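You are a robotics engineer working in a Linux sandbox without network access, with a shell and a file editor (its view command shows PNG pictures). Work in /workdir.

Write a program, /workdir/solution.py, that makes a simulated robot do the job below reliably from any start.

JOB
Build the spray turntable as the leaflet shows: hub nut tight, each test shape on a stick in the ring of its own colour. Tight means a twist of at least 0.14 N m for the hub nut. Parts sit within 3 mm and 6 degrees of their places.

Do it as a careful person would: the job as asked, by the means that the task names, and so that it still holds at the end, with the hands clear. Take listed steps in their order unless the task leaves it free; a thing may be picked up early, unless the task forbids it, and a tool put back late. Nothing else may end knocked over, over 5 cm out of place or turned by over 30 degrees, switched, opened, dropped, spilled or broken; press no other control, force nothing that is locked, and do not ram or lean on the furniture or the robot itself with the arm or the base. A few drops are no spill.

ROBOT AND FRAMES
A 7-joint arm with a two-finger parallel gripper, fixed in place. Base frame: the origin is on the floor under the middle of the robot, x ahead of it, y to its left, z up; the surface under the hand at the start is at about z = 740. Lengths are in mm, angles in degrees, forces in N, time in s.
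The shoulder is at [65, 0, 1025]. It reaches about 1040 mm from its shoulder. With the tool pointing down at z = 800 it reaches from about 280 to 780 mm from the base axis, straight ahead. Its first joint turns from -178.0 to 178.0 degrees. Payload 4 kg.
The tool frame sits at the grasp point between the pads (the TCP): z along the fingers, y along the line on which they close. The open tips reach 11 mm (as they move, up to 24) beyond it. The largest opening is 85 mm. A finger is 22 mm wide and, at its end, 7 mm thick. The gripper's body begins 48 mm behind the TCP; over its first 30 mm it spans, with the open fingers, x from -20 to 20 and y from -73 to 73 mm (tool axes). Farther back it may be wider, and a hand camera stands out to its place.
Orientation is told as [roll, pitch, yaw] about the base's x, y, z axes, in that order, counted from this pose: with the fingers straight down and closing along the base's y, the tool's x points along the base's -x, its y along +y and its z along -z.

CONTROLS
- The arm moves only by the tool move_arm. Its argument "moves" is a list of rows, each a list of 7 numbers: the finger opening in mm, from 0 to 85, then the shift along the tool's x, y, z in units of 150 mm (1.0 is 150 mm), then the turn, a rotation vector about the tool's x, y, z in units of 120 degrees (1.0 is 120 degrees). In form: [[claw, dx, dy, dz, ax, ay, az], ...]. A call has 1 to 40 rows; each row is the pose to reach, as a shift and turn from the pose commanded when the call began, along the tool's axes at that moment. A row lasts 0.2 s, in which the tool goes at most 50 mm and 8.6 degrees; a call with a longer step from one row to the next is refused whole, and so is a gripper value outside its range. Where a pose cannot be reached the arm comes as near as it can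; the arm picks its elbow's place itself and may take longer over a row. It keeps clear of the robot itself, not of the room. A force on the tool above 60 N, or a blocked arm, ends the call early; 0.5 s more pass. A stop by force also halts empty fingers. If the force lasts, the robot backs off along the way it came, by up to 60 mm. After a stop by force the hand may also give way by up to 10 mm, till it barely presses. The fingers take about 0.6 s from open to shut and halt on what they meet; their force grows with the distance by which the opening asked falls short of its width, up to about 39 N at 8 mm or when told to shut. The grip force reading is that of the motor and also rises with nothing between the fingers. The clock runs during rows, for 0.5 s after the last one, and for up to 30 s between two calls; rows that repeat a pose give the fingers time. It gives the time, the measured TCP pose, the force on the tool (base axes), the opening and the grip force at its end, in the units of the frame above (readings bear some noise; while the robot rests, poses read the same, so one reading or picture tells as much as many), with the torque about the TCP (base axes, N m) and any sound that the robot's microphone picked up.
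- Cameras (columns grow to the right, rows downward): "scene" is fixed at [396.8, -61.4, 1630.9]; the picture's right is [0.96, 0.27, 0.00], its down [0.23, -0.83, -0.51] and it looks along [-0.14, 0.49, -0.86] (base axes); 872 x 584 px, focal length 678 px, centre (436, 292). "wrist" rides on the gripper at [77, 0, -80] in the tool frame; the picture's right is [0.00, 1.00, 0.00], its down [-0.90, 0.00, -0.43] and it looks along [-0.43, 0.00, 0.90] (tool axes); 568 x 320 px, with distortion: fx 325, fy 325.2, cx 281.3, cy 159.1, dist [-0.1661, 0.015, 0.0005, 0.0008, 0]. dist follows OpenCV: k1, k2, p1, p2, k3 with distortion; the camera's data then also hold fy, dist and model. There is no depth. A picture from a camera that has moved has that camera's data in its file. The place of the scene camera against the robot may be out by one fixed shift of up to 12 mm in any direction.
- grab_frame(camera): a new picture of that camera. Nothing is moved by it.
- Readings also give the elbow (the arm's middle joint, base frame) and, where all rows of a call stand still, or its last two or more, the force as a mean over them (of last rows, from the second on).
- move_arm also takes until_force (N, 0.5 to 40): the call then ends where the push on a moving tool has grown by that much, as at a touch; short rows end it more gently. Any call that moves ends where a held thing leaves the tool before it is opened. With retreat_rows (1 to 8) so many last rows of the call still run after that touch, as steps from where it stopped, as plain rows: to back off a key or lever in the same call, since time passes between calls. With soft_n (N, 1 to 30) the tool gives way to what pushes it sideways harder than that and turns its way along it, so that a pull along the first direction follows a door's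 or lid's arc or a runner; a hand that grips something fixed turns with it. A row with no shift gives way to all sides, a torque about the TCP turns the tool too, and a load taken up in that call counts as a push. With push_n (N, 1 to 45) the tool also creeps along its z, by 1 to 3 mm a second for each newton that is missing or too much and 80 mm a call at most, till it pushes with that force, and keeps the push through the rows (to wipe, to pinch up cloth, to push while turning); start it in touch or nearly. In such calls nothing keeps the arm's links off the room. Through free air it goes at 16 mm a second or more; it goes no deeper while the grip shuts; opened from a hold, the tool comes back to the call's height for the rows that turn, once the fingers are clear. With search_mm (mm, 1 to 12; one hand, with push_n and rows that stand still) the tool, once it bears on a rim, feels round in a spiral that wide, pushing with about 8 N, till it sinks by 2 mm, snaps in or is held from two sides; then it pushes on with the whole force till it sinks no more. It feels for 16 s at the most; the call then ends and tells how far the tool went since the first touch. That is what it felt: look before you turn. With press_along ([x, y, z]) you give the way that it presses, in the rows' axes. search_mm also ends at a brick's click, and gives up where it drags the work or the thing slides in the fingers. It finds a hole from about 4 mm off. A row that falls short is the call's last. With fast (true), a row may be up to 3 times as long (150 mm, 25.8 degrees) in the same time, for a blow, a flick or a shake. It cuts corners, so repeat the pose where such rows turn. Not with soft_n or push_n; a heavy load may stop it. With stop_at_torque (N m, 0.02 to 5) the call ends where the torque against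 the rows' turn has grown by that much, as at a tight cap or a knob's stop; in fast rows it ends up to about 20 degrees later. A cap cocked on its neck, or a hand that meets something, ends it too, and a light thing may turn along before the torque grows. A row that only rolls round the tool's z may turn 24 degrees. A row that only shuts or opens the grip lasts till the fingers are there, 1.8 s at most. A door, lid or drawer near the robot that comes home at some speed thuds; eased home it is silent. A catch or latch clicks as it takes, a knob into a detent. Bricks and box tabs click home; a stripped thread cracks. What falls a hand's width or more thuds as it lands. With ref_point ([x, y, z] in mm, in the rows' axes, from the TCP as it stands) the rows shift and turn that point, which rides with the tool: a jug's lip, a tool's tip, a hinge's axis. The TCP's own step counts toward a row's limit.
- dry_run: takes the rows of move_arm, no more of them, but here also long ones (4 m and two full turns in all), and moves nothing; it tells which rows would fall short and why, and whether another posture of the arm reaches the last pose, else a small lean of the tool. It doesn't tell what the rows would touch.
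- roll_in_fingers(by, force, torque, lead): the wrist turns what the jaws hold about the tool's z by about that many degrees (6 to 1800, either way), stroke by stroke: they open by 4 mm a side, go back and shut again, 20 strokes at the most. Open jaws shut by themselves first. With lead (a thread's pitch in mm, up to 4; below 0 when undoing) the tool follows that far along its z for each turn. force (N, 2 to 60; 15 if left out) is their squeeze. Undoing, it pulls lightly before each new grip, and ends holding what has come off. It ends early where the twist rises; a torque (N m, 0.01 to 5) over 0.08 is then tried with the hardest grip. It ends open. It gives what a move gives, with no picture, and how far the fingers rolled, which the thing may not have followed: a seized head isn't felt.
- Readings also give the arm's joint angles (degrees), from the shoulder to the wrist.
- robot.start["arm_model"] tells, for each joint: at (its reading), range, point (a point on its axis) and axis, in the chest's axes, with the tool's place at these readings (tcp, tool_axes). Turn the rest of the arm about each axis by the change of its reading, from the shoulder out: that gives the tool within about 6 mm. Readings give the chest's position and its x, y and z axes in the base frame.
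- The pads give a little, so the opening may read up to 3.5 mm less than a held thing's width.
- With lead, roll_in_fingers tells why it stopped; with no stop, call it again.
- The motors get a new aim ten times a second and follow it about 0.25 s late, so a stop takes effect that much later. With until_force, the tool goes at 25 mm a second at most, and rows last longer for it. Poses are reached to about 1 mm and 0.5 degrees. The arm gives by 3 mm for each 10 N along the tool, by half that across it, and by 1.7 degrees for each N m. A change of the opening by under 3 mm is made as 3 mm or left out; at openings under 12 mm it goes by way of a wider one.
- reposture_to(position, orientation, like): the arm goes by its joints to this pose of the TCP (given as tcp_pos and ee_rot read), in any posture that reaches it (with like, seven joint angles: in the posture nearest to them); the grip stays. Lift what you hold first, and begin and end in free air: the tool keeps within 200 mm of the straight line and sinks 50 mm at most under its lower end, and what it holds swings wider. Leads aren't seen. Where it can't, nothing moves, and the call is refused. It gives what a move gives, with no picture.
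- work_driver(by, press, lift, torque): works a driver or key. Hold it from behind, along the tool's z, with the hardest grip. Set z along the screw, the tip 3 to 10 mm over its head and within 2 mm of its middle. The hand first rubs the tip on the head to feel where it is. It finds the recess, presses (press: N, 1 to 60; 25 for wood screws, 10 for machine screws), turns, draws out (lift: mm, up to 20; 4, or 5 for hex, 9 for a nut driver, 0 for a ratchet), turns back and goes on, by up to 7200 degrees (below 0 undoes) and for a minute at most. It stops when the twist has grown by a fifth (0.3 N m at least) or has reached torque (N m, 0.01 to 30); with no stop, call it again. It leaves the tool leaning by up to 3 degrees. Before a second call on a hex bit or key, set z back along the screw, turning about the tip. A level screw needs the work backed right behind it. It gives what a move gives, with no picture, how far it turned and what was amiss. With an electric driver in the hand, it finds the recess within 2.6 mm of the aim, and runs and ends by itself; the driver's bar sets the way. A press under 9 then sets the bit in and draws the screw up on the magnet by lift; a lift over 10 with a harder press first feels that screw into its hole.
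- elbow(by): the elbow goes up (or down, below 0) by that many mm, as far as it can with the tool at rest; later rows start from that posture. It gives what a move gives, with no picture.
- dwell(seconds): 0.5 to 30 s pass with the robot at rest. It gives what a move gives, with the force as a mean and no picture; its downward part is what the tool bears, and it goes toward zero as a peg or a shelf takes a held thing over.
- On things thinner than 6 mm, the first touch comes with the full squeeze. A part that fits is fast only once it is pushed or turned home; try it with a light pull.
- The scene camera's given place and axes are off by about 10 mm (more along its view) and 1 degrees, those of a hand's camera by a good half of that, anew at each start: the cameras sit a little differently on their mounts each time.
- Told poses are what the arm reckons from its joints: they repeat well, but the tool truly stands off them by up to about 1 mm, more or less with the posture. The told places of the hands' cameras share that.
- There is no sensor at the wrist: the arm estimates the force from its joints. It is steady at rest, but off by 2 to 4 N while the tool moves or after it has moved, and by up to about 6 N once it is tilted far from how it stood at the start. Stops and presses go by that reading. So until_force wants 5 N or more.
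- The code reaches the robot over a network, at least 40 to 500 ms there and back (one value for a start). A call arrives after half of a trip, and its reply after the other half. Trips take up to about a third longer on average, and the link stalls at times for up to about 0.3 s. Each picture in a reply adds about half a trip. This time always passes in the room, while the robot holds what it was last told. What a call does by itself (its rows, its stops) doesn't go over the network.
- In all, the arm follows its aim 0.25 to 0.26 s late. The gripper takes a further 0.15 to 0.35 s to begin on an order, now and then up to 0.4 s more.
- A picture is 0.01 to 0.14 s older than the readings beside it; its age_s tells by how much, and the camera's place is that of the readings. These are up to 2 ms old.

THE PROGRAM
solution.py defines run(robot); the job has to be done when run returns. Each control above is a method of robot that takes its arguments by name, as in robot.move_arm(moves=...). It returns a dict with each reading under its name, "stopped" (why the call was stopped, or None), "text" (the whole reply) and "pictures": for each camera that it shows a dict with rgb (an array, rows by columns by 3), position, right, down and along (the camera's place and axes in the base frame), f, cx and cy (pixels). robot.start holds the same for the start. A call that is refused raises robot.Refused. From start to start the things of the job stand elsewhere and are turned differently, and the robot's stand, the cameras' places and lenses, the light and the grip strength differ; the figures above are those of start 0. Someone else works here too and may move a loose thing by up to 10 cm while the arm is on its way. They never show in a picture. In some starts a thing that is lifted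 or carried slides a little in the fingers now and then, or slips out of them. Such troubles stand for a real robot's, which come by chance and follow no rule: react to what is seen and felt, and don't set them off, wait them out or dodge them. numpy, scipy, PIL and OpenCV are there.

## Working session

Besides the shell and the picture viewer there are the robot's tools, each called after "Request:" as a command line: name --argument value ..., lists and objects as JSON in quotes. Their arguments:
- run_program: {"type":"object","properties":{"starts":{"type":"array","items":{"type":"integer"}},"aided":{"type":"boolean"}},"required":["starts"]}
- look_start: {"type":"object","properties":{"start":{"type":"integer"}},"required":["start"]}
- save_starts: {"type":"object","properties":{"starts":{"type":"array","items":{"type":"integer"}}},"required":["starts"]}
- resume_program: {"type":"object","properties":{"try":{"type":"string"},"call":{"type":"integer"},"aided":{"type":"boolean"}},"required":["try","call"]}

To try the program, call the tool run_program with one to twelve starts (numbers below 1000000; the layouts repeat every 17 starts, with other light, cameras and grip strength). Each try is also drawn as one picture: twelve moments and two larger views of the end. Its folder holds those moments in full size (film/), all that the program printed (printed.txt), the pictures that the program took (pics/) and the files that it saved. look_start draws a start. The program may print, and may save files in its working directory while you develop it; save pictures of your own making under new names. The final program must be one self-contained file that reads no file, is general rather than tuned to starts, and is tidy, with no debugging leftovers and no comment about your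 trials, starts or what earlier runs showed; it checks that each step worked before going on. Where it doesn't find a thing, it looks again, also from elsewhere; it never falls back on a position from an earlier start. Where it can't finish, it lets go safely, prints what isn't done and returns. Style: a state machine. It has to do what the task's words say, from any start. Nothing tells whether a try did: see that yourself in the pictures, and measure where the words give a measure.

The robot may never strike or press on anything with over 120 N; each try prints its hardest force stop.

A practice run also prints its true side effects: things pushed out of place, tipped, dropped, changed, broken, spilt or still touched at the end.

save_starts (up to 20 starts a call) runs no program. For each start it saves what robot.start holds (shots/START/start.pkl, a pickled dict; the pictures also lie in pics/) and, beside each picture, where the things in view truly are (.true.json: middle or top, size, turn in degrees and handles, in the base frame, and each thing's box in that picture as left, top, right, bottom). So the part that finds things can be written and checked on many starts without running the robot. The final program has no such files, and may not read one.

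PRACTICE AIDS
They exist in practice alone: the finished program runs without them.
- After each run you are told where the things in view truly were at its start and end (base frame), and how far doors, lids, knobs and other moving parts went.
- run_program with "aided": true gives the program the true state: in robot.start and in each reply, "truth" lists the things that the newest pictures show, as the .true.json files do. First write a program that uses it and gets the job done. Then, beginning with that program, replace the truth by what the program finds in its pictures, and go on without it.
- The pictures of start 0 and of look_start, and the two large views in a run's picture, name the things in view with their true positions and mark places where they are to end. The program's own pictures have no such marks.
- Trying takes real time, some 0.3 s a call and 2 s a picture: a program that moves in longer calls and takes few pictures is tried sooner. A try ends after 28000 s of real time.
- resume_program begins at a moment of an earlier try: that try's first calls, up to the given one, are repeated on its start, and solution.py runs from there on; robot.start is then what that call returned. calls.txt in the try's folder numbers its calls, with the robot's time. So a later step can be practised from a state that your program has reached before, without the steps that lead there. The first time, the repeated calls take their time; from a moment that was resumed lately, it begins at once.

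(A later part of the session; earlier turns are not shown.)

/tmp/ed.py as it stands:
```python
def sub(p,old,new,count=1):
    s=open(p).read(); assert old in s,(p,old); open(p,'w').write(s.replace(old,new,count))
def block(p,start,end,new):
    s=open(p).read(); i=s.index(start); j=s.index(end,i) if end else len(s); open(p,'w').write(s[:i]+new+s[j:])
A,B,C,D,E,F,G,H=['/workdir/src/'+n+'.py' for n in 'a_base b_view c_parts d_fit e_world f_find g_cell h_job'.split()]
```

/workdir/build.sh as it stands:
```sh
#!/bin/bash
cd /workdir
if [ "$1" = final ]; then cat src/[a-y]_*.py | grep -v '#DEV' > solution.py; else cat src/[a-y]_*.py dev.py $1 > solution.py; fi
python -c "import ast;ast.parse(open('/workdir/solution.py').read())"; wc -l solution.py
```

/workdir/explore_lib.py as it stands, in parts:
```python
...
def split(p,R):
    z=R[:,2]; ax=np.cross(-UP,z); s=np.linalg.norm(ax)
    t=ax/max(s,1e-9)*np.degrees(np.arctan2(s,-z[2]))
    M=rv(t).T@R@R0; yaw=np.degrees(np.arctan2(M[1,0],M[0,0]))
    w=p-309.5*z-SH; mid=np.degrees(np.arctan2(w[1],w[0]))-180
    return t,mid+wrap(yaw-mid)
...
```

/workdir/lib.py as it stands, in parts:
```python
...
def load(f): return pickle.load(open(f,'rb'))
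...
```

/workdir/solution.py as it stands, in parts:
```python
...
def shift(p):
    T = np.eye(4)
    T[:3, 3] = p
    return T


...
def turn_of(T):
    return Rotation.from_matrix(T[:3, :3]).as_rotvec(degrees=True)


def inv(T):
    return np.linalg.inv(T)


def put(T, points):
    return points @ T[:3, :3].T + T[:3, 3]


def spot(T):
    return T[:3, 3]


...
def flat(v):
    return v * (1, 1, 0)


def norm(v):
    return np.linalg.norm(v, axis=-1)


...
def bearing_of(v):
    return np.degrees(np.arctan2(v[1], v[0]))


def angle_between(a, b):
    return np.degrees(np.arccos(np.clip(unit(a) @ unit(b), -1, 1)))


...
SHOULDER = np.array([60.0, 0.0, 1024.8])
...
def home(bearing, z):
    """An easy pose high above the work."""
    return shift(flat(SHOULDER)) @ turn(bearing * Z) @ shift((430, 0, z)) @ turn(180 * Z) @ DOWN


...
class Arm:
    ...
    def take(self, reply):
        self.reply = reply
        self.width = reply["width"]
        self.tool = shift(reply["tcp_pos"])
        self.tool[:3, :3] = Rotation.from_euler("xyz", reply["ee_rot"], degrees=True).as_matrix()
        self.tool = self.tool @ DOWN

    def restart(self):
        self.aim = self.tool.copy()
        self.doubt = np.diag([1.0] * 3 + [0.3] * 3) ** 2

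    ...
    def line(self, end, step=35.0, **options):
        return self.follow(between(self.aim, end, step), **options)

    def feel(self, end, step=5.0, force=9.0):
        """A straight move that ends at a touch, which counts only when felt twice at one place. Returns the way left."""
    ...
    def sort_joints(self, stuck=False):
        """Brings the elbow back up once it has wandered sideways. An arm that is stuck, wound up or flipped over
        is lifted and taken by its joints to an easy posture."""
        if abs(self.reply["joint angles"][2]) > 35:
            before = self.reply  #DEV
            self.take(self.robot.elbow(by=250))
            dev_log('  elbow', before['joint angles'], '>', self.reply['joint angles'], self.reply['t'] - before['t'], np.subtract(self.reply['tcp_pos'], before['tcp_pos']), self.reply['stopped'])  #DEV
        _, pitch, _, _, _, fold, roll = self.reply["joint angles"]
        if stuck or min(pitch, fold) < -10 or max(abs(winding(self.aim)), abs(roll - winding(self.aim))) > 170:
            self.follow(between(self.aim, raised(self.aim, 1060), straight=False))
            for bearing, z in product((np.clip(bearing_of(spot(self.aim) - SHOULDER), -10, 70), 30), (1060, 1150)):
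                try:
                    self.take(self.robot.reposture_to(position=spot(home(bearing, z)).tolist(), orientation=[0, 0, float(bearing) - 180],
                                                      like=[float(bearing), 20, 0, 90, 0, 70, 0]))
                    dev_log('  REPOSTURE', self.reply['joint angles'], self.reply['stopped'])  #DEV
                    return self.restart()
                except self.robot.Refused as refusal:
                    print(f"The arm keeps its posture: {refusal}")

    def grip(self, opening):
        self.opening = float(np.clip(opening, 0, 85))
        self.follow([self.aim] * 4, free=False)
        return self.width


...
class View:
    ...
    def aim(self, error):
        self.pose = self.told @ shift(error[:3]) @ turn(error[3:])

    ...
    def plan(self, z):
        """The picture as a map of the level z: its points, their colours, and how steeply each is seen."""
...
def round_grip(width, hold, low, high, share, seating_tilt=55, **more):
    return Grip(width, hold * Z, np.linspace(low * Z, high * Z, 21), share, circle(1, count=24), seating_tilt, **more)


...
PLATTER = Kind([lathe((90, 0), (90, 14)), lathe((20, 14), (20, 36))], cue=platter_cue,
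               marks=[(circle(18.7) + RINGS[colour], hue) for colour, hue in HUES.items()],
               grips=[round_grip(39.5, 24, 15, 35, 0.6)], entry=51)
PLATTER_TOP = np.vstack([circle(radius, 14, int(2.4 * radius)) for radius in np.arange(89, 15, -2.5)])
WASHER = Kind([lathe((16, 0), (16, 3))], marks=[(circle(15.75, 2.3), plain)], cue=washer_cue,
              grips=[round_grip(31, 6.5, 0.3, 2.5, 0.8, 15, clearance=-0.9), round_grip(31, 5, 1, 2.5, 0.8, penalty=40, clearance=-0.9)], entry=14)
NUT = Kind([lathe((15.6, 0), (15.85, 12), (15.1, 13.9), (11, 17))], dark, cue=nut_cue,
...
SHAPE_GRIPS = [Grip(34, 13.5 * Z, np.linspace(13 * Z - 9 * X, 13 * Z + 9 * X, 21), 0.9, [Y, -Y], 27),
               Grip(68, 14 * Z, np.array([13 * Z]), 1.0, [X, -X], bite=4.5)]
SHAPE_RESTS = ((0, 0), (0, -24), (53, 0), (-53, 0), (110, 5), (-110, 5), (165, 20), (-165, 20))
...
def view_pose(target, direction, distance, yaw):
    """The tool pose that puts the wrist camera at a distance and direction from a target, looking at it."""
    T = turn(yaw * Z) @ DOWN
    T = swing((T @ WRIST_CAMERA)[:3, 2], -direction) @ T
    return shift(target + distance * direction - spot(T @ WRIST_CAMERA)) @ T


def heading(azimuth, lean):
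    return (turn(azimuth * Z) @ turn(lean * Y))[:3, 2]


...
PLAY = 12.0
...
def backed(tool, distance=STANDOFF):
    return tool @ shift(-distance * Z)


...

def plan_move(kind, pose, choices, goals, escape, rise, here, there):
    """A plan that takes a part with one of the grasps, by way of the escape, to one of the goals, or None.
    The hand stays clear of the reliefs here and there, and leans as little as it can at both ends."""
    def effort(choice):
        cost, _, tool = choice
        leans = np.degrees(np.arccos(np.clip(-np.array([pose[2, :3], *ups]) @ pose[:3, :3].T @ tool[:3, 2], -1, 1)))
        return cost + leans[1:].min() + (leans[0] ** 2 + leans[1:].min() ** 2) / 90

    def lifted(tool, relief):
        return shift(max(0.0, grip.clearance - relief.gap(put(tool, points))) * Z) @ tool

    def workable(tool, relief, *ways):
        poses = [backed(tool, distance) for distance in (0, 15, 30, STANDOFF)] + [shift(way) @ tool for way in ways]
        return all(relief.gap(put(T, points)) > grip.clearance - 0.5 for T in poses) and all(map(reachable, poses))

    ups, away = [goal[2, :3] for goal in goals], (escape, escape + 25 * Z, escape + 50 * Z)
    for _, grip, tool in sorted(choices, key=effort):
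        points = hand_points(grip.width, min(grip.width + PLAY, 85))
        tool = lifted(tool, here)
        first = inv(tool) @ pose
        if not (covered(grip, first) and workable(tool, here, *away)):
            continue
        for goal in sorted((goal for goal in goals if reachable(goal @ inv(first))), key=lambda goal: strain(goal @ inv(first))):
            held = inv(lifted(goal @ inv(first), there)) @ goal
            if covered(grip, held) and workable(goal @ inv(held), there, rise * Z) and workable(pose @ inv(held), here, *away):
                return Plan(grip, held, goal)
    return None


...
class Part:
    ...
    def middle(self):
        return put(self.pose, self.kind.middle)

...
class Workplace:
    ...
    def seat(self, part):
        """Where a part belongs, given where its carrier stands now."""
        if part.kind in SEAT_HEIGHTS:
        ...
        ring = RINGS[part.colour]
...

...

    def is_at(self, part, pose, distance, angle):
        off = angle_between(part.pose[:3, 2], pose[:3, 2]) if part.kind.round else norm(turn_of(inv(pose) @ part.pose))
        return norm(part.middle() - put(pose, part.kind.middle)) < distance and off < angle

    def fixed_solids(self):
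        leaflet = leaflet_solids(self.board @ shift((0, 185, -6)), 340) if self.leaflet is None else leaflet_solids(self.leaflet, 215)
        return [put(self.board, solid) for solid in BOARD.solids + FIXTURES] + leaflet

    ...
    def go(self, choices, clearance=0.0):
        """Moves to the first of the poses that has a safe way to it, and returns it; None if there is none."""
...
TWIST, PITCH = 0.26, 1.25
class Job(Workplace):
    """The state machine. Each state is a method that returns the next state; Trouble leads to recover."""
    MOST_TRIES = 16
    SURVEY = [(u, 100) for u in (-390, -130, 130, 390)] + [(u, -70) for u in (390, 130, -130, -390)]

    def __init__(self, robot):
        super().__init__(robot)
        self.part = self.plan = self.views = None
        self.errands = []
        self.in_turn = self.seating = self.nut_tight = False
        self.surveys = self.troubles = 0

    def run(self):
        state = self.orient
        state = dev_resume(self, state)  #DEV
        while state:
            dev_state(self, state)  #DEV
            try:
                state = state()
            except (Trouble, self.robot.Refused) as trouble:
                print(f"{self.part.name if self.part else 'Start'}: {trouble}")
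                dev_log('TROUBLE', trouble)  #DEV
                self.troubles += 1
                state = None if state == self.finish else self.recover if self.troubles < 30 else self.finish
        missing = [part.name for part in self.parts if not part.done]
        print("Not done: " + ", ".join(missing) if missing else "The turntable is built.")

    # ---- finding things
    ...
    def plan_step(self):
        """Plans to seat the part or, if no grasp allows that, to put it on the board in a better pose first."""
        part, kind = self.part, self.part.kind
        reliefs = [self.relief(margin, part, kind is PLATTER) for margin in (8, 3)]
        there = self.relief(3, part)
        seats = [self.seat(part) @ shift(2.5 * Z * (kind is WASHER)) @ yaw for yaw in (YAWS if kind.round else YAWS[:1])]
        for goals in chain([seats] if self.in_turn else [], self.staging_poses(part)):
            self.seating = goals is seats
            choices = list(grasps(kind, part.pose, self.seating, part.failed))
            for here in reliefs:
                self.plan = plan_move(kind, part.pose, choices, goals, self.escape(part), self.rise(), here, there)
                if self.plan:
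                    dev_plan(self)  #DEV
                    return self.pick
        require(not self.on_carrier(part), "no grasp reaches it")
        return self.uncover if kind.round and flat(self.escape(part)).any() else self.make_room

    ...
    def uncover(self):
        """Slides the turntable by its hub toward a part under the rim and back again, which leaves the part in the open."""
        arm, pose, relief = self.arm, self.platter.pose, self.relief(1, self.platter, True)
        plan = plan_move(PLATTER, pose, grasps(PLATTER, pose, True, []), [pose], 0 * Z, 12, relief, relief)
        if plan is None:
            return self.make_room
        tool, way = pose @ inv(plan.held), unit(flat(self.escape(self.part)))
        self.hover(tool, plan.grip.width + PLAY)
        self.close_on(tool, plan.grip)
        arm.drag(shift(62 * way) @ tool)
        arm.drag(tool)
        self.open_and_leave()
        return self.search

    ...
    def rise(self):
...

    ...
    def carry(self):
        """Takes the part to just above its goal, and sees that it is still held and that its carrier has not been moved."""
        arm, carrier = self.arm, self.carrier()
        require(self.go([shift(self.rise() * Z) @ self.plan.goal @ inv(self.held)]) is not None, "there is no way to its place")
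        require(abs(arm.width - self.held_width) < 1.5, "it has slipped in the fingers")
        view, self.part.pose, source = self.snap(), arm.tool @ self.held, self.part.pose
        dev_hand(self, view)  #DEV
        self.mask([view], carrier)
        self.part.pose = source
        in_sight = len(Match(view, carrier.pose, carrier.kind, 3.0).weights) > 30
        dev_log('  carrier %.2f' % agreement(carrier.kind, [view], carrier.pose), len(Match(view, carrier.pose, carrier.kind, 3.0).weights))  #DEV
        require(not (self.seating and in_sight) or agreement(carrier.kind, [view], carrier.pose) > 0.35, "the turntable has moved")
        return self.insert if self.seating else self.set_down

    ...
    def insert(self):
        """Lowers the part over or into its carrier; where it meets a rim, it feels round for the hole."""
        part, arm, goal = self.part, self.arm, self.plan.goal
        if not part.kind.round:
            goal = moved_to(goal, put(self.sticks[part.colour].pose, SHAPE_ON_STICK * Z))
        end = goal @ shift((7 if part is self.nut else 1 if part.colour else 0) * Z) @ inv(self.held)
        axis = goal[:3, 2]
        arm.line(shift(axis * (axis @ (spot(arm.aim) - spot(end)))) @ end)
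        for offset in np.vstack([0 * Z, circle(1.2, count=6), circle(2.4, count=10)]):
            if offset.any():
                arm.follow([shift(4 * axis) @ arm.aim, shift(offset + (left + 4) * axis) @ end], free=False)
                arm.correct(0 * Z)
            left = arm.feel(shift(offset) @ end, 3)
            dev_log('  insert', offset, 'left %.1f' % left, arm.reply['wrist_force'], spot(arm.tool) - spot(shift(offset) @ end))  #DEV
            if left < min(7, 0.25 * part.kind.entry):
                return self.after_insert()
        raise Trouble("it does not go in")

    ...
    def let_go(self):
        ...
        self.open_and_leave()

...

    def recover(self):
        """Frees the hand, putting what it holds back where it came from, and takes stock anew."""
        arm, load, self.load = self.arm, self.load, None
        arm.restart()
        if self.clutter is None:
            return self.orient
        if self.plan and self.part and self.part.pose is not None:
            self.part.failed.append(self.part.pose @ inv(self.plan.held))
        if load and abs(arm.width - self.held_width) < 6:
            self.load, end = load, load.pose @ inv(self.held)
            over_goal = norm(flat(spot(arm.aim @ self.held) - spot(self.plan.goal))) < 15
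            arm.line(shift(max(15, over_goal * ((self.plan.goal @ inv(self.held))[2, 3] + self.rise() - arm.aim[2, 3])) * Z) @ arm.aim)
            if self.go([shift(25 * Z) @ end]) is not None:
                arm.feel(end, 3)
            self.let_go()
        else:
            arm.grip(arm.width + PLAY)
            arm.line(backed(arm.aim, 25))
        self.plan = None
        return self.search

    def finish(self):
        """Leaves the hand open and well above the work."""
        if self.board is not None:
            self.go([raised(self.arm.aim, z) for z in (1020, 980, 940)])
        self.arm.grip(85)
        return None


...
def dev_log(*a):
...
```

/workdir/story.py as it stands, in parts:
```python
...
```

```bash
cd /workdir && python summ.py 049 | cut -c1-260; rm -rf runs/049*/pics; python story.py 049_start38 "thrust bearing" | cut -c1-600; python story.py 049_start52 "platter" | cut -c1-900 | head -8;  python story.py 049_start59 "green shape" | cut -c1-600 | head -9; python story.py 049_start60 "washer" | cut -c1-600
```

```text
28(11) t=1512 The turntable is built. | picks {'hub nut': 2, 's-blue': 2} {'RECOVER': 1, 'SEARCH': 1} slips 1 body 0 rep 1 stop 1 real 1422 s
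      1 stick for the blue ring: the arm was stopped on its way
      final: 0.9 mm 1.7 deg ; 0.5 mm 1.1 deg ; 1.2 mm 1.7 deg ; 1.3 mm 1.0 deg | true tilts [2, 2, 2, 3]
38(4) t=1629 The turntable is built. | picks {'thrust bearing': 2, 'blue shape': 2, 'yellow shape': 2} {'RECOVER': 1, 'SEARCH': 1} slips 0 body 0 rep 1 stop 0 real 1514 s
      1 thrust bearing: it has slipped in the fingers
      final: 0.7 mm 0.2 deg ; 1.0 mm 2.3 deg ; 0.8 mm 1.0 deg ; 1.9 mm 2.3 deg | true tilts [3, 2, 2, 5]
52(1) t=1919 The turntable is built. | picks {'platter': 3, 'red shape': 3, 'yellow shape': 3} {'RECOVER': 3, 'SEARCH': 3} slips 2 body 0 rep 0 stop 2 real 1869 s
      1 platter: it does not go in
      1 platter: it could not be lifted
      1 yellow shape: the arm was stopped on its way
      final: 0.8 mm 1.6 deg ; 0.9 mm 1.6 deg ; 0.6 mm 0.8 deg ; 1.2 mm 0.9 deg | true tilts [2, 2, 2, 2]
53(2) t=1675 The turntable is built. | picks {'yellow shape': 5} {'SEARCH': 1} slips 0 body 0 rep 0 stop 0 real 1596 s
      final: 0.4 mm 0.5 deg ; 0.7 mm 1.7 deg ; 0.6 mm 1.2 deg ; 1.4 mm 1.0 deg | true tilts [2, 2, 2, 3]
56(5) t=1475 The turntable is built. | picks {'hub nut': 2, 'yellow shape': 3} {} slips 0 body 0 rep 0 stop 0 real 1316 s
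      final: 1.1 mm 0.3 deg ; 0.9 mm 1.1 deg ; 0.7 mm 2.3 deg ; 2.4 mm 1.4 deg | true tilts [2, 2, 2, 4]
58(7) t=1412 The turntable is built. | picks {'green shape': 2} {} slips 0 body 0 rep 0 stop 0 real 1321 s
      final: 0.6 mm 0.5 deg ; 0.9 mm 1.5 deg ; 0.6 mm 0.3 deg ; 1.4 mm 1.2 deg | true tilts [2, 2, 2, 3]
59(8) t=2300 The turntable is built. | picks {'hub nut': 2, 's-red': 4, 'green shape': 3} {'RECOVER': 2, 'SEARCH': 4} slips 1 body 0 rep 0 stop 1 real 2013 s
      1 stick for the red ring: the arm was stopped on its way
      1 green shape: it has slipped in the fingers
      final: 1.0 mm 1.3 deg ; 0.5 mm 3.0 deg ; 1.1 mm 1.8 deg ; 1.2 mm 2.0 deg | true tilts [2, 2, 2, 3]
60(9) t=2017 The turntable is built. | picks {'washer': 2, 'blue shape': 4, 'red shape': 2} {'RECOVER': 1, 'SEARCH': 2} slips 0 body 0 rep 0 stop 0 real 1890 s
      1 washer: the fingers did not get hold of it
      final: 1.3 mm 1.6 deg ; 0.7 mm 1.9 deg ; 1.2 mm 0.7 deg ; 1.5 mm 0.9 deg | true tilts [2, 2, 2, 3]
61(10) t=1447 The turntable is built. | picks {} {} slips 0 body 0 rep 0 stop 0 real 1311 s
      final: 1.2 mm 1.0 deg ; 0.9 mm 1.1 deg ; 0.9 mm 0.9 deg ; 1.7 mm 1.2 deg | true tilts [2, 2, 2, 3]
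64(13) t=1517 The turntable is built. | picks {'hub nut': 2, 'platter': 2} {'RECOVER': 1, 'SEARCH': 1} slips 1 body 0 rep 0 stop 1 real 1448 s
      1 platter: it could not be lifted
      final: 0.7 mm 1.5 deg ; 0.9 mm 1.3 deg ; 1.1 mm 1.0 deg ; 2.2 mm 1.0 deg | true tilts [2, 2, 2, 3]

EXA@15 | [469.9 644.1 752.4] tilt 0.5 0.91 0.94 0.93 err [-0.1 0.1 0.4] tilt 0 | plan seat w 41.6 lean 10 > 10 hold [-0.2 0. 1.3] | [469.9 644. 752.4] tilt 0.8 0.91 0.95 0.89 0.71 err [-0.1 0. 0.4] tilt 0 | width 40.7 | TROUBLE it has slipped in the fingers | 
SEA@19 | missFalse | 
EXA@27 | [470. 644.4 752.1] tilt 1.0 0.80 0.93 0.96 err [0. 0.4 0.1] tilt 0 | plan seat w 41.6 lean 10 > 10 hold [-0.2 -0. 1.3] | [470.2 644.3 751.9] tilt 0.5 0.83 0.95 0.91 0.84 err [ 0.2 0.3 -0.1] tilt 0 | width 38.9 | hand sag -0.6 ag 0.84>0.97 | INS | left 0.0  | [607.9 350.2 768.3] tilt 4.5 0.86 0.86 0.84 err [-0.1 0.2 0.3] tilt 5 | seat thrust bearing True [ 0.4 0.1 -0.4] [-3.5 -2.9 -0.2]

EXA@23 | [ 2.3 763.5 763.8] tilt 0.0 0.99 0.98 0.99 err [-1.7 0.5 -0.2] tilt 0 | plan seat w 39.5 lean 10 > 10 hold [-0.1 -0. 0.8] | [ 2.3 763.5 763.9] tilt 0.1 0.99 0.97 0.99 0.96 err [-1.7 0.5 -0.1] tilt 0 | width 39.9 | hand sag 3.3 ag 0.19>0.90 | INS | left 7.9  | left 7.9  | left 8.0  | left 7.9  | left 7.8  | left 8.0  | left 8.0  | left 8.0  | left 8.1  | left 8.1  | left 8.1  | left 7.9  | left 7.9  | left 8.0  | left 7.7  | left 8.0  | left 7.9  | TROUBLE it does not go in | 
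SEA@28 | missFalse | 
EXA@36 | [ 2.5 765.1 764.4] tilt 0.2 0.97 0.98 0.88 err [-1.5 1.1 0.4] tilt 0 | plan seat w 39.5 lean 10 > 10 hold [ 0.1 -0. 0.8] | [ 2.3 764.7 764. ] tilt 0.4 0.95 0.87 0.84 0.81 err [-1.7 0.7 0. ] tilt 0 | width 38.4 | TROUBLE it could not be lifted | 
SEA@40 | missFalse | 
EXA@48 | [ 2.6 765.5 763.9] tilt 0.2 0.97 0.99 0.88 err [-1.4 0.5 -0.1] tilt 0 | plan seat w 39.5 lean 10 > 10 hold [0.1 0. 0.8] | [ 2.9 765.3 763.5] tilt 0.2 0.96 0.96 0.75 0.83 err [-1.1 0.3 -0.5] tilt 0 | width 38.4 | hand sag 0.8 ag 0.34>0.87 | INS | left 0.0  | [147.1 572.6 792.8] tilt 2.1 0.98 0.91 0.96 err [-0.9 0.6 -0.2] tilt 2 | seat platter True [0.4 0.1 0.4] [-1.5 -1.7 90.2]

EXA@125 | [207.2 565. 820.1] tilt 2.0 0.83 0.79 0.80 err [ 0.2 -1. 0.1] tilt 2 | [552.5 381.5 763.8] tilt 2.3 0.92 0.84 0.82 err [-0.5 -0.5 0.8] tilt 0 | plan seat w 34 lean 0 > 2 hold [-0. -0. 0.] | [552.5 381.5 763.7] tilt 0.6 0.93 0.81 0.78 0.86 err [-0.5 -0.5 0.7] tilt 0 | width 34.1 | TROUBLE it has slipped in the fingers | 
SEA@132 | missFalse | 
EXA@144 | [207.6 564.9 820.2] tilt 2.3 0.86 0.82 0.80 err [ 0.6 -1.1 0.2] tilt 2 | [543.3 384.8 763.2] tilt 52.6 0.82 0.90 0.65 err [-0.7 -0.2 0.2] tilt 53 | plan stage [-25.9 581.4 746. ] tilt 0 w 68 lean 33 > 20 hold [-0. -0. 0.] | [543.2 384.7 763.2] tilt 52.9 0.79 0.91 0.65 0.93 err [-0.8 -0.3 0.2] tilt 53 | width 67.9 | hand sag 0.4 ag 0.42>0.92 | SET | 
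EXA@152 | [207.2 564.8 820.2] tilt 2.2 0.86 0.81 0.81 err [ 0.2 -1.2 0.2] tilt 2 | [-25.3 581.6 763.6] tilt 2.6 0.87 0.68 0.94 err [ 0.7 -0.4 0.6] tilt 0 | plan seat w 34 lean 0 > 2 hold [0. 0. 0.] | [-25.3 581.5 763.6] tilt 2.6 0.88 0.67 0.92 0.84 err [ 0.7 -0.5 0.6] tilt 0 | width 34.1 | hand sag -0.5 ag 0.63>0.81 | INS | left 0.0  | [205.5 565. 865.1] tilt 4.6 0.72 0.86 0.83 err [ 0.5 -1. 1.1] tilt 2 | seat green shape True [-0.7 0.2 0.4] [-2.2 -0.7 0.3]

EXA@31 | [ 31.6 575.3 756. ] tilt 1.7 0.92 0.93 0.90 err [-0.4 -0.7 1. ] tilt 0 | plan seat w 31 lean 0 > 0 hold [-0. 0. 0.3] | [ 31.7 575.3 756. ] tilt 1.7 0.91 0.92 0.91 0.95 err [-0.3 -0.7 1. ] tilt 0 | width 19.2 | TROUBLE the fingers did not get hold of it | 
SEA@35 | missFalse | 
EXA@47 | [ 38.2 576. 756.4] tilt 0.8 0.94 0.86 0.86 err [ 0.2 -1. 1.4] tilt 0 | plan seat w 31 lean 0 > 0 hold [0. 0. 0.] | [ 38.1 576.1 756.2] tilt 1.1 0.90 0.89 0.82 0.92 err [ 0.1 -0.9 1.2] tilt 0 | width 29.6 | hand sag -0.3 ag 0.68>0.87 | INS | left 0.0  | [288.3 499.5 814.4] tilt 4.2 0.85 0.88 0.88 err [-0.7 -0.5 0.4] tilt 3 | seat washer True [0.3 0. 0.3] [-0.9 4.1 0.7]
```

```bash
cd /workdir && for d in runs/044_start* runs/049_start*; do echo $(basename $d) $(grep -A3 "PICK washer" $d/log.txt | grep -v elbow | sed -n 2,3p | cut -c1-150 | tr '\n' ' ' | sed 's/  */ /g'); done; python - <<'E'
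import json
for t in json.load(open('/workdir/shots/0/pics/000_scene.true.json'))['things']:
    if t['name'] in('washer','hub nut','thrust bearing'): print(t)
E
```

```text
044_start34 measure washer [-38.6 576.6 755.8] tilt 2.2 yaw -0.1 0.92 0.92 0.93 0.95 err [0.4 0.6 0.8] tilt 0 yaw -45.0 width 29.5
044_start37 measure washer [ 67.2 611.8 756.2] tilt 0.0 yaw 0.7 0.92 0.93 0.95 0.93 err [ 0.2 -0.2 1.2] tilt 0 yaw -45.0 width 32.0
044_start38
044_start40 measure washer [102.8 647.1 755.1] tilt 1.7 yaw -0.2 0.92 0.92 0.96 0.96 err [-0.2 0.1 0.1] tilt 0 yaw -45.0 width 32.0
044_start43 measure washer [ 32.2 576.3 755.6] tilt 1.5 yaw -0.3 0.93 0.94 0.95 0.91 err [0.2 0.3 0.6] tilt 0 yaw -45.0 width 32.0
044_start45 measure washer [379.9 585.2 756.5] tilt 0.8 yaw -0.7 0.85 0.93 0.96 0.90 err [-0.1 0.2 1.5] tilt 0 yaw -90.0 width 30.8
044_start46 measure washer [479.6 535.3 755.7] tilt 0.5 yaw -58.7 0.93 0.95 0.93 0.94 err [-0.4 0.3 0.7] tilt 0 yaw -90.0 width 32.0
044_start48 measure washer [ -3.6 612.4 755.5] tilt 1.2 yaw -0.5 0.75 0.88 0.95 0.92 err [0.4 0.4 0.5] tilt 0 yaw -45.0 width 32.0
044_start49 measure washer [ -2.2 612.2 756.4] tilt 1.8 yaw -0.1 0.88 0.87 0.97 0.84 err [1.8 0.2 1.4] tilt 0 yaw -45.0 width 32.0
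044_start50 measure washer [-74.1 611.9 755.3] tilt 2.4 yaw 0.4 0.94 0.96 0.95 0.96 err [-0.1 -0.1 0.3] tilt 0 yaw -45.0 width 30.8
049_start28 measure washer [379.5 584.9 755.9] tilt 0.9 yaw -0.4 0.83 0.94 0.94 0.94 err [-0.5 -0.1 0.9] tilt 0 yaw -90.0 width 30.7
049_start38 measure washer [479.8 585.3 756. ] tilt 0.8 yaw 0.6 0.95 0.93 0.92 0.92 err [-0.2 0.3 1. ] tilt 0 yaw -90.0 width 29.6
049_start52 measure washer [-110.6 647.5 754.4] tilt 3.6 yaw 111.9 0.92 0.86 0.91 0.89 err [-1.6 0.5 -0.6] tilt 0 yaw -45.0 width 29.6
049_start53 measure washer [480.3 535.5 755.4] tilt 0.9 yaw -0.3 0.92 0.90 0.93 0.94 err [0.3 0.5 0.4] tilt 0 yaw -90.0 width 31.9
049_start56 measure washer [ -3.4 612.3 754.8] tilt 1.5 yaw -0.5 0.77 0.93 0.95 0.93 err [ 0.6 0.3 -0.2] tilt 0 yaw -45.0 width 32.1
049_start58 measure washer [ 32. 647.3 755.2] tilt 2.6 yaw 0.1 0.93 0.90 0.94 0.95 err [0. 0.3 0.2] tilt 0 yaw -45.0 width 31.8
049_start59 measure washer [-108.9 646.7 756.2] tilt 2.6 yaw 91.3 0.91 0.90 0.81 0.90 err [ 1.1 -0.3 1.2] tilt 0 yaw -45.0 width 30.4
049_start60 measure washer [ 31.7 575.3 756. ] tilt 1.7 yaw -0.2 0.91 0.92 0.91 0.95 err [-0.3 -0.7 1. ] tilt 0 yaw -45.0 width 19.2
049_start61 measure washer [ 67.6 611.6 756. ] tilt 1.7 yaw -0.2 0.86 0.86 0.89 0.89 err [ 0.6 -0.4 1. ] tilt 0 yaw -45.0 width 30.8
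049_start64 measure washer [ 67.8 611.6 755.4] tilt 2.1 yaw 0.3 0.89 0.87 0.96 0.95 err [ 0.8 -0.4 0.4] tilt 0 yaw -45.0 width 31.9
{'name': 'thrust bearing', 'centre': [72.0, 580.0, 752.0], 'size': [42.0, 42.0, 12.0], 'yaw': 160.0, 'tilt': 0, 'foot_top_z': [746.0, 758.0], 'box': [327, 192, 354, 217]}
{'name': 'washer', 'centre': [-39.0, 576.0, 755.0], 'size': [32.0, 32.0, 3.0], 'yaw': -45.0, 'tilt': 0, 'foot_top_z': [754.0, 757.0], 'box': [265, 182, 285, 198]}
{'name': 'hub nut', 'centre': [117.0, 655.0, 754.0], 'size': [32.0, 32.0, 17.0], 'yaw': -51.0, 'tilt': 0, 'foot_top_z': [746.0, 763.0], 'box': [371, 166, 391, 185]}
```

```bash
cd /workdir && python - <<'E'
import glob,pickle,re
def stream(f):
    with open(f,'rb') as h:
        while True:
            try: yield pickle.load(h)
            except EOFError: return
for d in sorted(glob.glob('runs/049_*')):
    L=open(d+'/log.txt').read()
    i0=int(re.findall(r'TIGHTEN hub nut +\(view (\d+)',L)[-1])
    seq=[]
    for i,r in enumerate(stream(d+'/views.pkl')):
        if i>=i0:
            for t in r['truth'] or []:
                if t['name']=='hub nut' and (not seq or seq[-1]!=(t['yaw'],t['centre'][2])): seq.append((t['yaw'],t['centre'][2]))
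    print(d[5:],seq, [l.strip()[:110] for l in L.split('\n') if l.startswith('  roll')][-2:][-1])
E
```

```text
049_start28 [(79.0, 824.0)] roll the twist at the wrist rose to the torque asked for 0.0 [ 0.5 -0.7 -0.1] 45.2 None
049_start38 [(-119.0, 824.0)] roll the twist at the wrist rose to the torque asked for 0.0 [-0.3 -0.2  1. ] 44.8 None
049_start52 [(8.0, 824.0)] roll the twist at the wrist rose to the torque asked for 1.0 [-0.1 -0.6  0.1] 44.7 None
049_start53 [(-140.0, 824.0)] roll the twist at the wrist rose to the torque asked for 0.0 [-0.1  0.1  0.2] 45.1 None
049_start56 [(122.0, 824.0)] roll the twist at the wrist rose to the torque asked for 1.0 [-0.  -0.4 -0.1] 44.8 None
049_start58 [(165.0, 824.0)] roll the twist at the wrist rose to the torque asked for 1.0 [-0.3 -0.1  0. ] 44.8 None
049_start59 [(-92.0, 824.0)] roll the twist at the wrist rose to the torque asked for 1.0 [-0.3 -0.3  0.3] 45.0 None
049_start60 [(121.0, 824.0)] roll the twist at the wrist rose to the torque asked for 0.0 [-0.6 -0.2 -0.2] 44.8 None
049_start61 [(-26.0, 824.0)] roll the twist at the wrist rose to the torque asked for 1.0 [ 0.3 -0.2  0.6] 44.8 None
049_start64 [(72.0, 824.0)] roll the twist at the wrist rose to the torque asked for 0.0 [-0.1  0.3 -0.3] 44.8 None
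```

```bash
cd /workdir && python - <<'E'
exec(open('/tmp/ed.py').read())
sub(H,"if left < min(7, 0.25 * part.kind.entry):","if left < 0.25 * part.kind.entry:")
sub(H,"self.held_width) < 1.5,","self.held_width) < 2.1,")
sub(H,'''    MOST_TRIES = 16
''','''    MOST_TRIES, MOST_TROUBLES = 16, 30
''')
sub(H,'''            except (Trouble, self.robot.Refused) as trouble:
''','''            except Exception as trouble:
''')
sub(H,'''                dev_log('TROUBLE', trouble)  #DEV
''','''                dev_log('TROUBLE', trouble, '' if isinstance(trouble, Trouble) else _tb.format_exc())  #DEV
''')
sub(H,'''state = None if state == self.finish else self.recover if self.troubles < 30 else self.finish''','''state = None if state == self.finish else self.recover if self.troubles < self.MOST_TROUBLES + 3 else self.finish''')
sub(H,'''returns the next state; Trouble leads to recover."""''','''returns the next state; whatever goes wrong leads to recover."""''')
block(H,'    def recover(self):','    def finish(self):','''    def put_back(self):
        """Sets the load down where it came from or, if there is no way there, right below."""
        arm, end = self.arm, self.load.pose @ inv(self.held)
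        over_goal = norm(flat(spot(arm.aim @ self.held) - spot(self.plan.goal))) < 15
        clear_of_goal = (self.plan.goal @ inv(self.held))[2, 3] + self.rise() - arm.aim[2, 3]
        arm.line(shift(max(15, over_goal * clear_of_goal) * Z) @ arm.aim)
        if self.go([shift(25 * Z) @ end]) is None:
            end = shift((end[2, 3] - arm.aim[2, 3]) * Z) @ arm.aim
        arm.feel(end, 3)
        self.let_go()

    def recover(self):
        """Frees the hand and takes stock anew, unless too much has gone wrong."""
        arm = self.arm
        arm.restart()
        if self.plan and self.part.pose is not None:
            self.part.failed.append(self.part.pose @ inv(self.plan.held))
        if self.load and abs(arm.width - self.held_width) < 6:
            self.put_back()
        elif self.clutter is not None:
            self.load = None
            arm.grip(arm.width + PLAY)
            arm.line(backed(arm.aim, 25))
        self.plan = None
        if self.troubles >= self.MOST_TROUBLES:
            return self.finish
        return self.orient if self.clutter is None else self.search

''')
E
./build.sh final; python -m pyflakes solution.py 2>&1 | head; python - <<'E'
import ast,re
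src=open('/workdir/solution.py').read(); t=ast.parse(src)
names=[]
for n in ast.walk(t):
    if isinstance(n,(ast.FunctionDef,ast.ClassDef)): names.append(n.name)
    if isinstance(n,(ast.Import,ast.ImportFrom)): names+=[a.asname or a.name for a in n.names]
    if isinstance(n,ast.Name) and isinstance(n.ctx,ast.Store): names.append(n.id)
    if isinstance(n,ast.Attribute) and isinstance(n.ctx,ast.Store): names.append(n.attr)
print([n for n in set(names) if len(re.findall(r'\b'+n+r'\b',src))<2])
# unused locals / args
for f in ast.walk(t):
    if isinstance(f,ast.FunctionDef):
        st={n.id for n in ast.walk(f) if isinstance(n,ast.Name) and isinstance(n.ctx,ast.Store)}|{a.arg for a in f.args.args}
        ld={n.id for n in ast.walk(f) if isinstance(n,ast.Name) and isinstance(n.ctx,ast.Load)}
        if st-ld-{'_','self'}: print(f.name,st-ld)
print(max(map(len,src.split('\n'))), sum(len(l)>140 for l in src.split('\n')), 'dev_' in src, 'open(' in src)
E
```

```text
1799 solution.py
python3.13: No module named pyflakes
['__post_init__']
plan_move {'_', 'kind'}
147 2 False False
```

```bash
cd /workdir && python - <<'E'
exec(open('/tmp/ed.py').read())
sub(E,"def plan_move(kind, pose, choices,","def plan_move(pose, choices,")
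sub(H,"plan_move(kind, part.pose, choices,","plan_move(part.pose, choices,")
sub(H,"plan_move(PLATTER, pose, grasps","plan_move(pose, grasps")
block(G,"    def is_at(self, part, pose, distance, angle):","    def fixed_solids(self):",'''    def deviation(self, part, pose):
        """The distance and the angle by which a part is off a pose."""
        angle = angle_between(part.pose[:3, 2], pose[:3, 2]) if part.kind.round else norm(turn_of(inv(pose) @ part.pose))
        return np.array([norm(part.middle() - put(pose, part.kind.middle)), angle])

    def is_at(self, part, pose, distance, angle):
        return bool((self.deviation(part, pose) < (distance, angle)).all())

''')
sub(H,'''        missing = [part.name for part in self.parts if not part.done]
        print("Not done: " + ", ".join(missing) if missing else "The turntable is built.")
''','''        print(self.report())

    def report(self):
        missing = [part.name for part in self.parts if not part.done]
        if missing:
            return "Not done: " + ", ".join(missing)
        distance, angle = np.max([self.deviation(shape, self.seat(shape)) for shape in self.shapes.values()], 0)
        return f"The turntable is built: the nut took {TWIST} N m, the shapes sit within {distance:.1f} mm and {angle:.1f} degrees."
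''')
E
./build.sh final; awk 'length>135 {print FILENAME": "FNR": "length": "$0}' solution.py; grep -n "#" solution.py | grep -v "# ---" | head; sed -n '/^class Job/,/def orient/p' solution.py
```

```text
1809 solution.py
solution.py: 248: 136:                 reached = np.argmin([norm(spot(T) - spot(self.aim)) + 4 * norm(turn_of(inv(self.aim) @ T)) for T in poses[:len(steps)]])
solution.py: 293: 137:                     self.take(self.robot.reposture_to(position=spot(home(bearing, z)).tolist(), orientation=[0, 0, float(bearing) - 180],
solution.py: 590: 147:               grips=[round_grip(31, 6.5, 0.3, 2.5, 0.8, 15, clearance=-0.9), round_grip(31, 5, 1, 2.5, 0.8, penalty=40, clearance=-0.9)], entry=14)
solution.py: 602: 145: SHAPES = {colour: Kind(shape_solids(), hue, fringe=0.25 if colour == "yellow" else 0.5, cue=partial(shape_cue, colour=colour), grips=SHAPE_GRIPS,
solution.py: 1387: 137:             poses = [view_pose(foot + 8 * Z, heading(out + azimuth, lean - less), distance, out + azimuth - 180) for less in (0, 10, 20)]
class Job(Workplace):
    """The state machine. Each state is a method that returns the next state; whatever goes wrong leads to recover."""
    MOST_TRIES, MOST_TROUBLES = 16, 30
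    SURVEY = [(u, 100) for u in (-390, -130, 130, 390)] + [(u, -70) for u in (390, 130, -130, -390)]

    def __init__(self, robot):
        super().__init__(robot)
        self.part = self.plan = self.views = None
        self.errands = []
        self.in_turn = self.seating = self.nut_tight = False
        self.surveys = self.troubles = 0

    def run(self):
        state = self.orient
        while state:
            try:
                state = state()
            except Exception as trouble:
                print(f"{self.part.name if self.part else 'Start'}: {trouble}")
                self.troubles += 1
                state = None if state == self.finish else self.recover if self.troubles < self.MOST_TROUBLES + 3 else self.finish
        print(self.report())

    def report(self):
        missing = [part.name for part in self.parts if not part.done]
        if missing:
            return "Not done: " + ", ".join(missing)
        distance, angle = np.max([self.deviation(shape, self.seat(shape)) for shape in self.shapes.values()], 0)
        return f"The turntable is built: the nut took {TWIST} N m, the shapes sit within {distance:.1f} mm and {angle:.1f} degrees."

    # ---- finding things

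    def orient(self):
```

```bash
cd /workdir && python - <<'E'
exec(open('/tmp/ed.py').read())
sub(A,'''                reached = np.argmin([norm(spot(T) - spot(self.aim)) + 4 * norm(turn_of(inv(self.aim) @ T)) for T in poses[:len(steps)]])
''','''                away = [inv(self.aim) @ T for T in poses[:len(steps)]]
                reached = np.argmin([norm(spot(T)) + 4 * norm(turn_of(T)) for T in away])
''')
sub(A,'''                    self.take(self.robot.reposture_to(position=spot(home(bearing, z)).tolist(), orientation=[0, 0, float(bearing) - 180],
                                                      like=[float(bearing), 20, 0, 90, 0, 70, 0]))''','''                    self.take(self.robot.reposture_to(position=spot(home(bearing, z)).tolist(), orientation=[0, 0, bearing - 180],
                                                      like=[bearing, 20, 0, 90, 0, 70, 0]))''')
sub(A,"product((np.clip(bearing_of(spot(self.aim) - SHOULDER), -10, 70), 30), (1060, 1150))","product((float(np.clip(bearing_of(spot(self.aim) - SHOULDER), -10, 70)), 30.0), (1060, 1150))")
sub(C,'''cue=washer_cue,
              grips=[round_grip(31, 6.5, 0.3, 2.5, 0.8, 15, clearance=-0.9), round_grip(31, 5, 1, 2.5, 0.8, penalty=40, clearance=-0.9)], entry=14)''','''cue=washer_cue, entry=14,
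              grips=[round_grip(31, 6.5, 0.3, 2.5, 0.8, 15, clearance=-0.9),
                     round_grip(31, 5, 1, 2.5, 0.8, penalty=40, clearance=-0.9)])''')
sub(C,'''cue=partial(shape_cue, colour=colour), grips=SHAPE_GRIPS,
                       rests=SHAPE_RESTS,''','''cue=partial(shape_cue, colour=colour),
                       grips=SHAPE_GRIPS, rests=SHAPE_RESTS,''')
sub(H,'''            poses = [view_pose(foot + 8 * Z, heading(out + azimuth, lean - less), distance, out + azimuth - 180) for less in (0, 10, 20)]''','''            side = out + azimuth
            poses = [view_pose(foot + 8 * Z, heading(side, lean - less), distance, side - 180) for less in (0, 10, 20)]''')
E
./build.sh final; python -c "import sys; sys.path.insert(0,'/workdir'); import solution; print('ok')"; rm -rf __pycache__ /tmp/src_final1; cp -r src /tmp/src_final1; md5sum solution.py
```

```text
1812 solution.py
ok
cf5e720d0cc555229e415b968d7be278  solution.py
```

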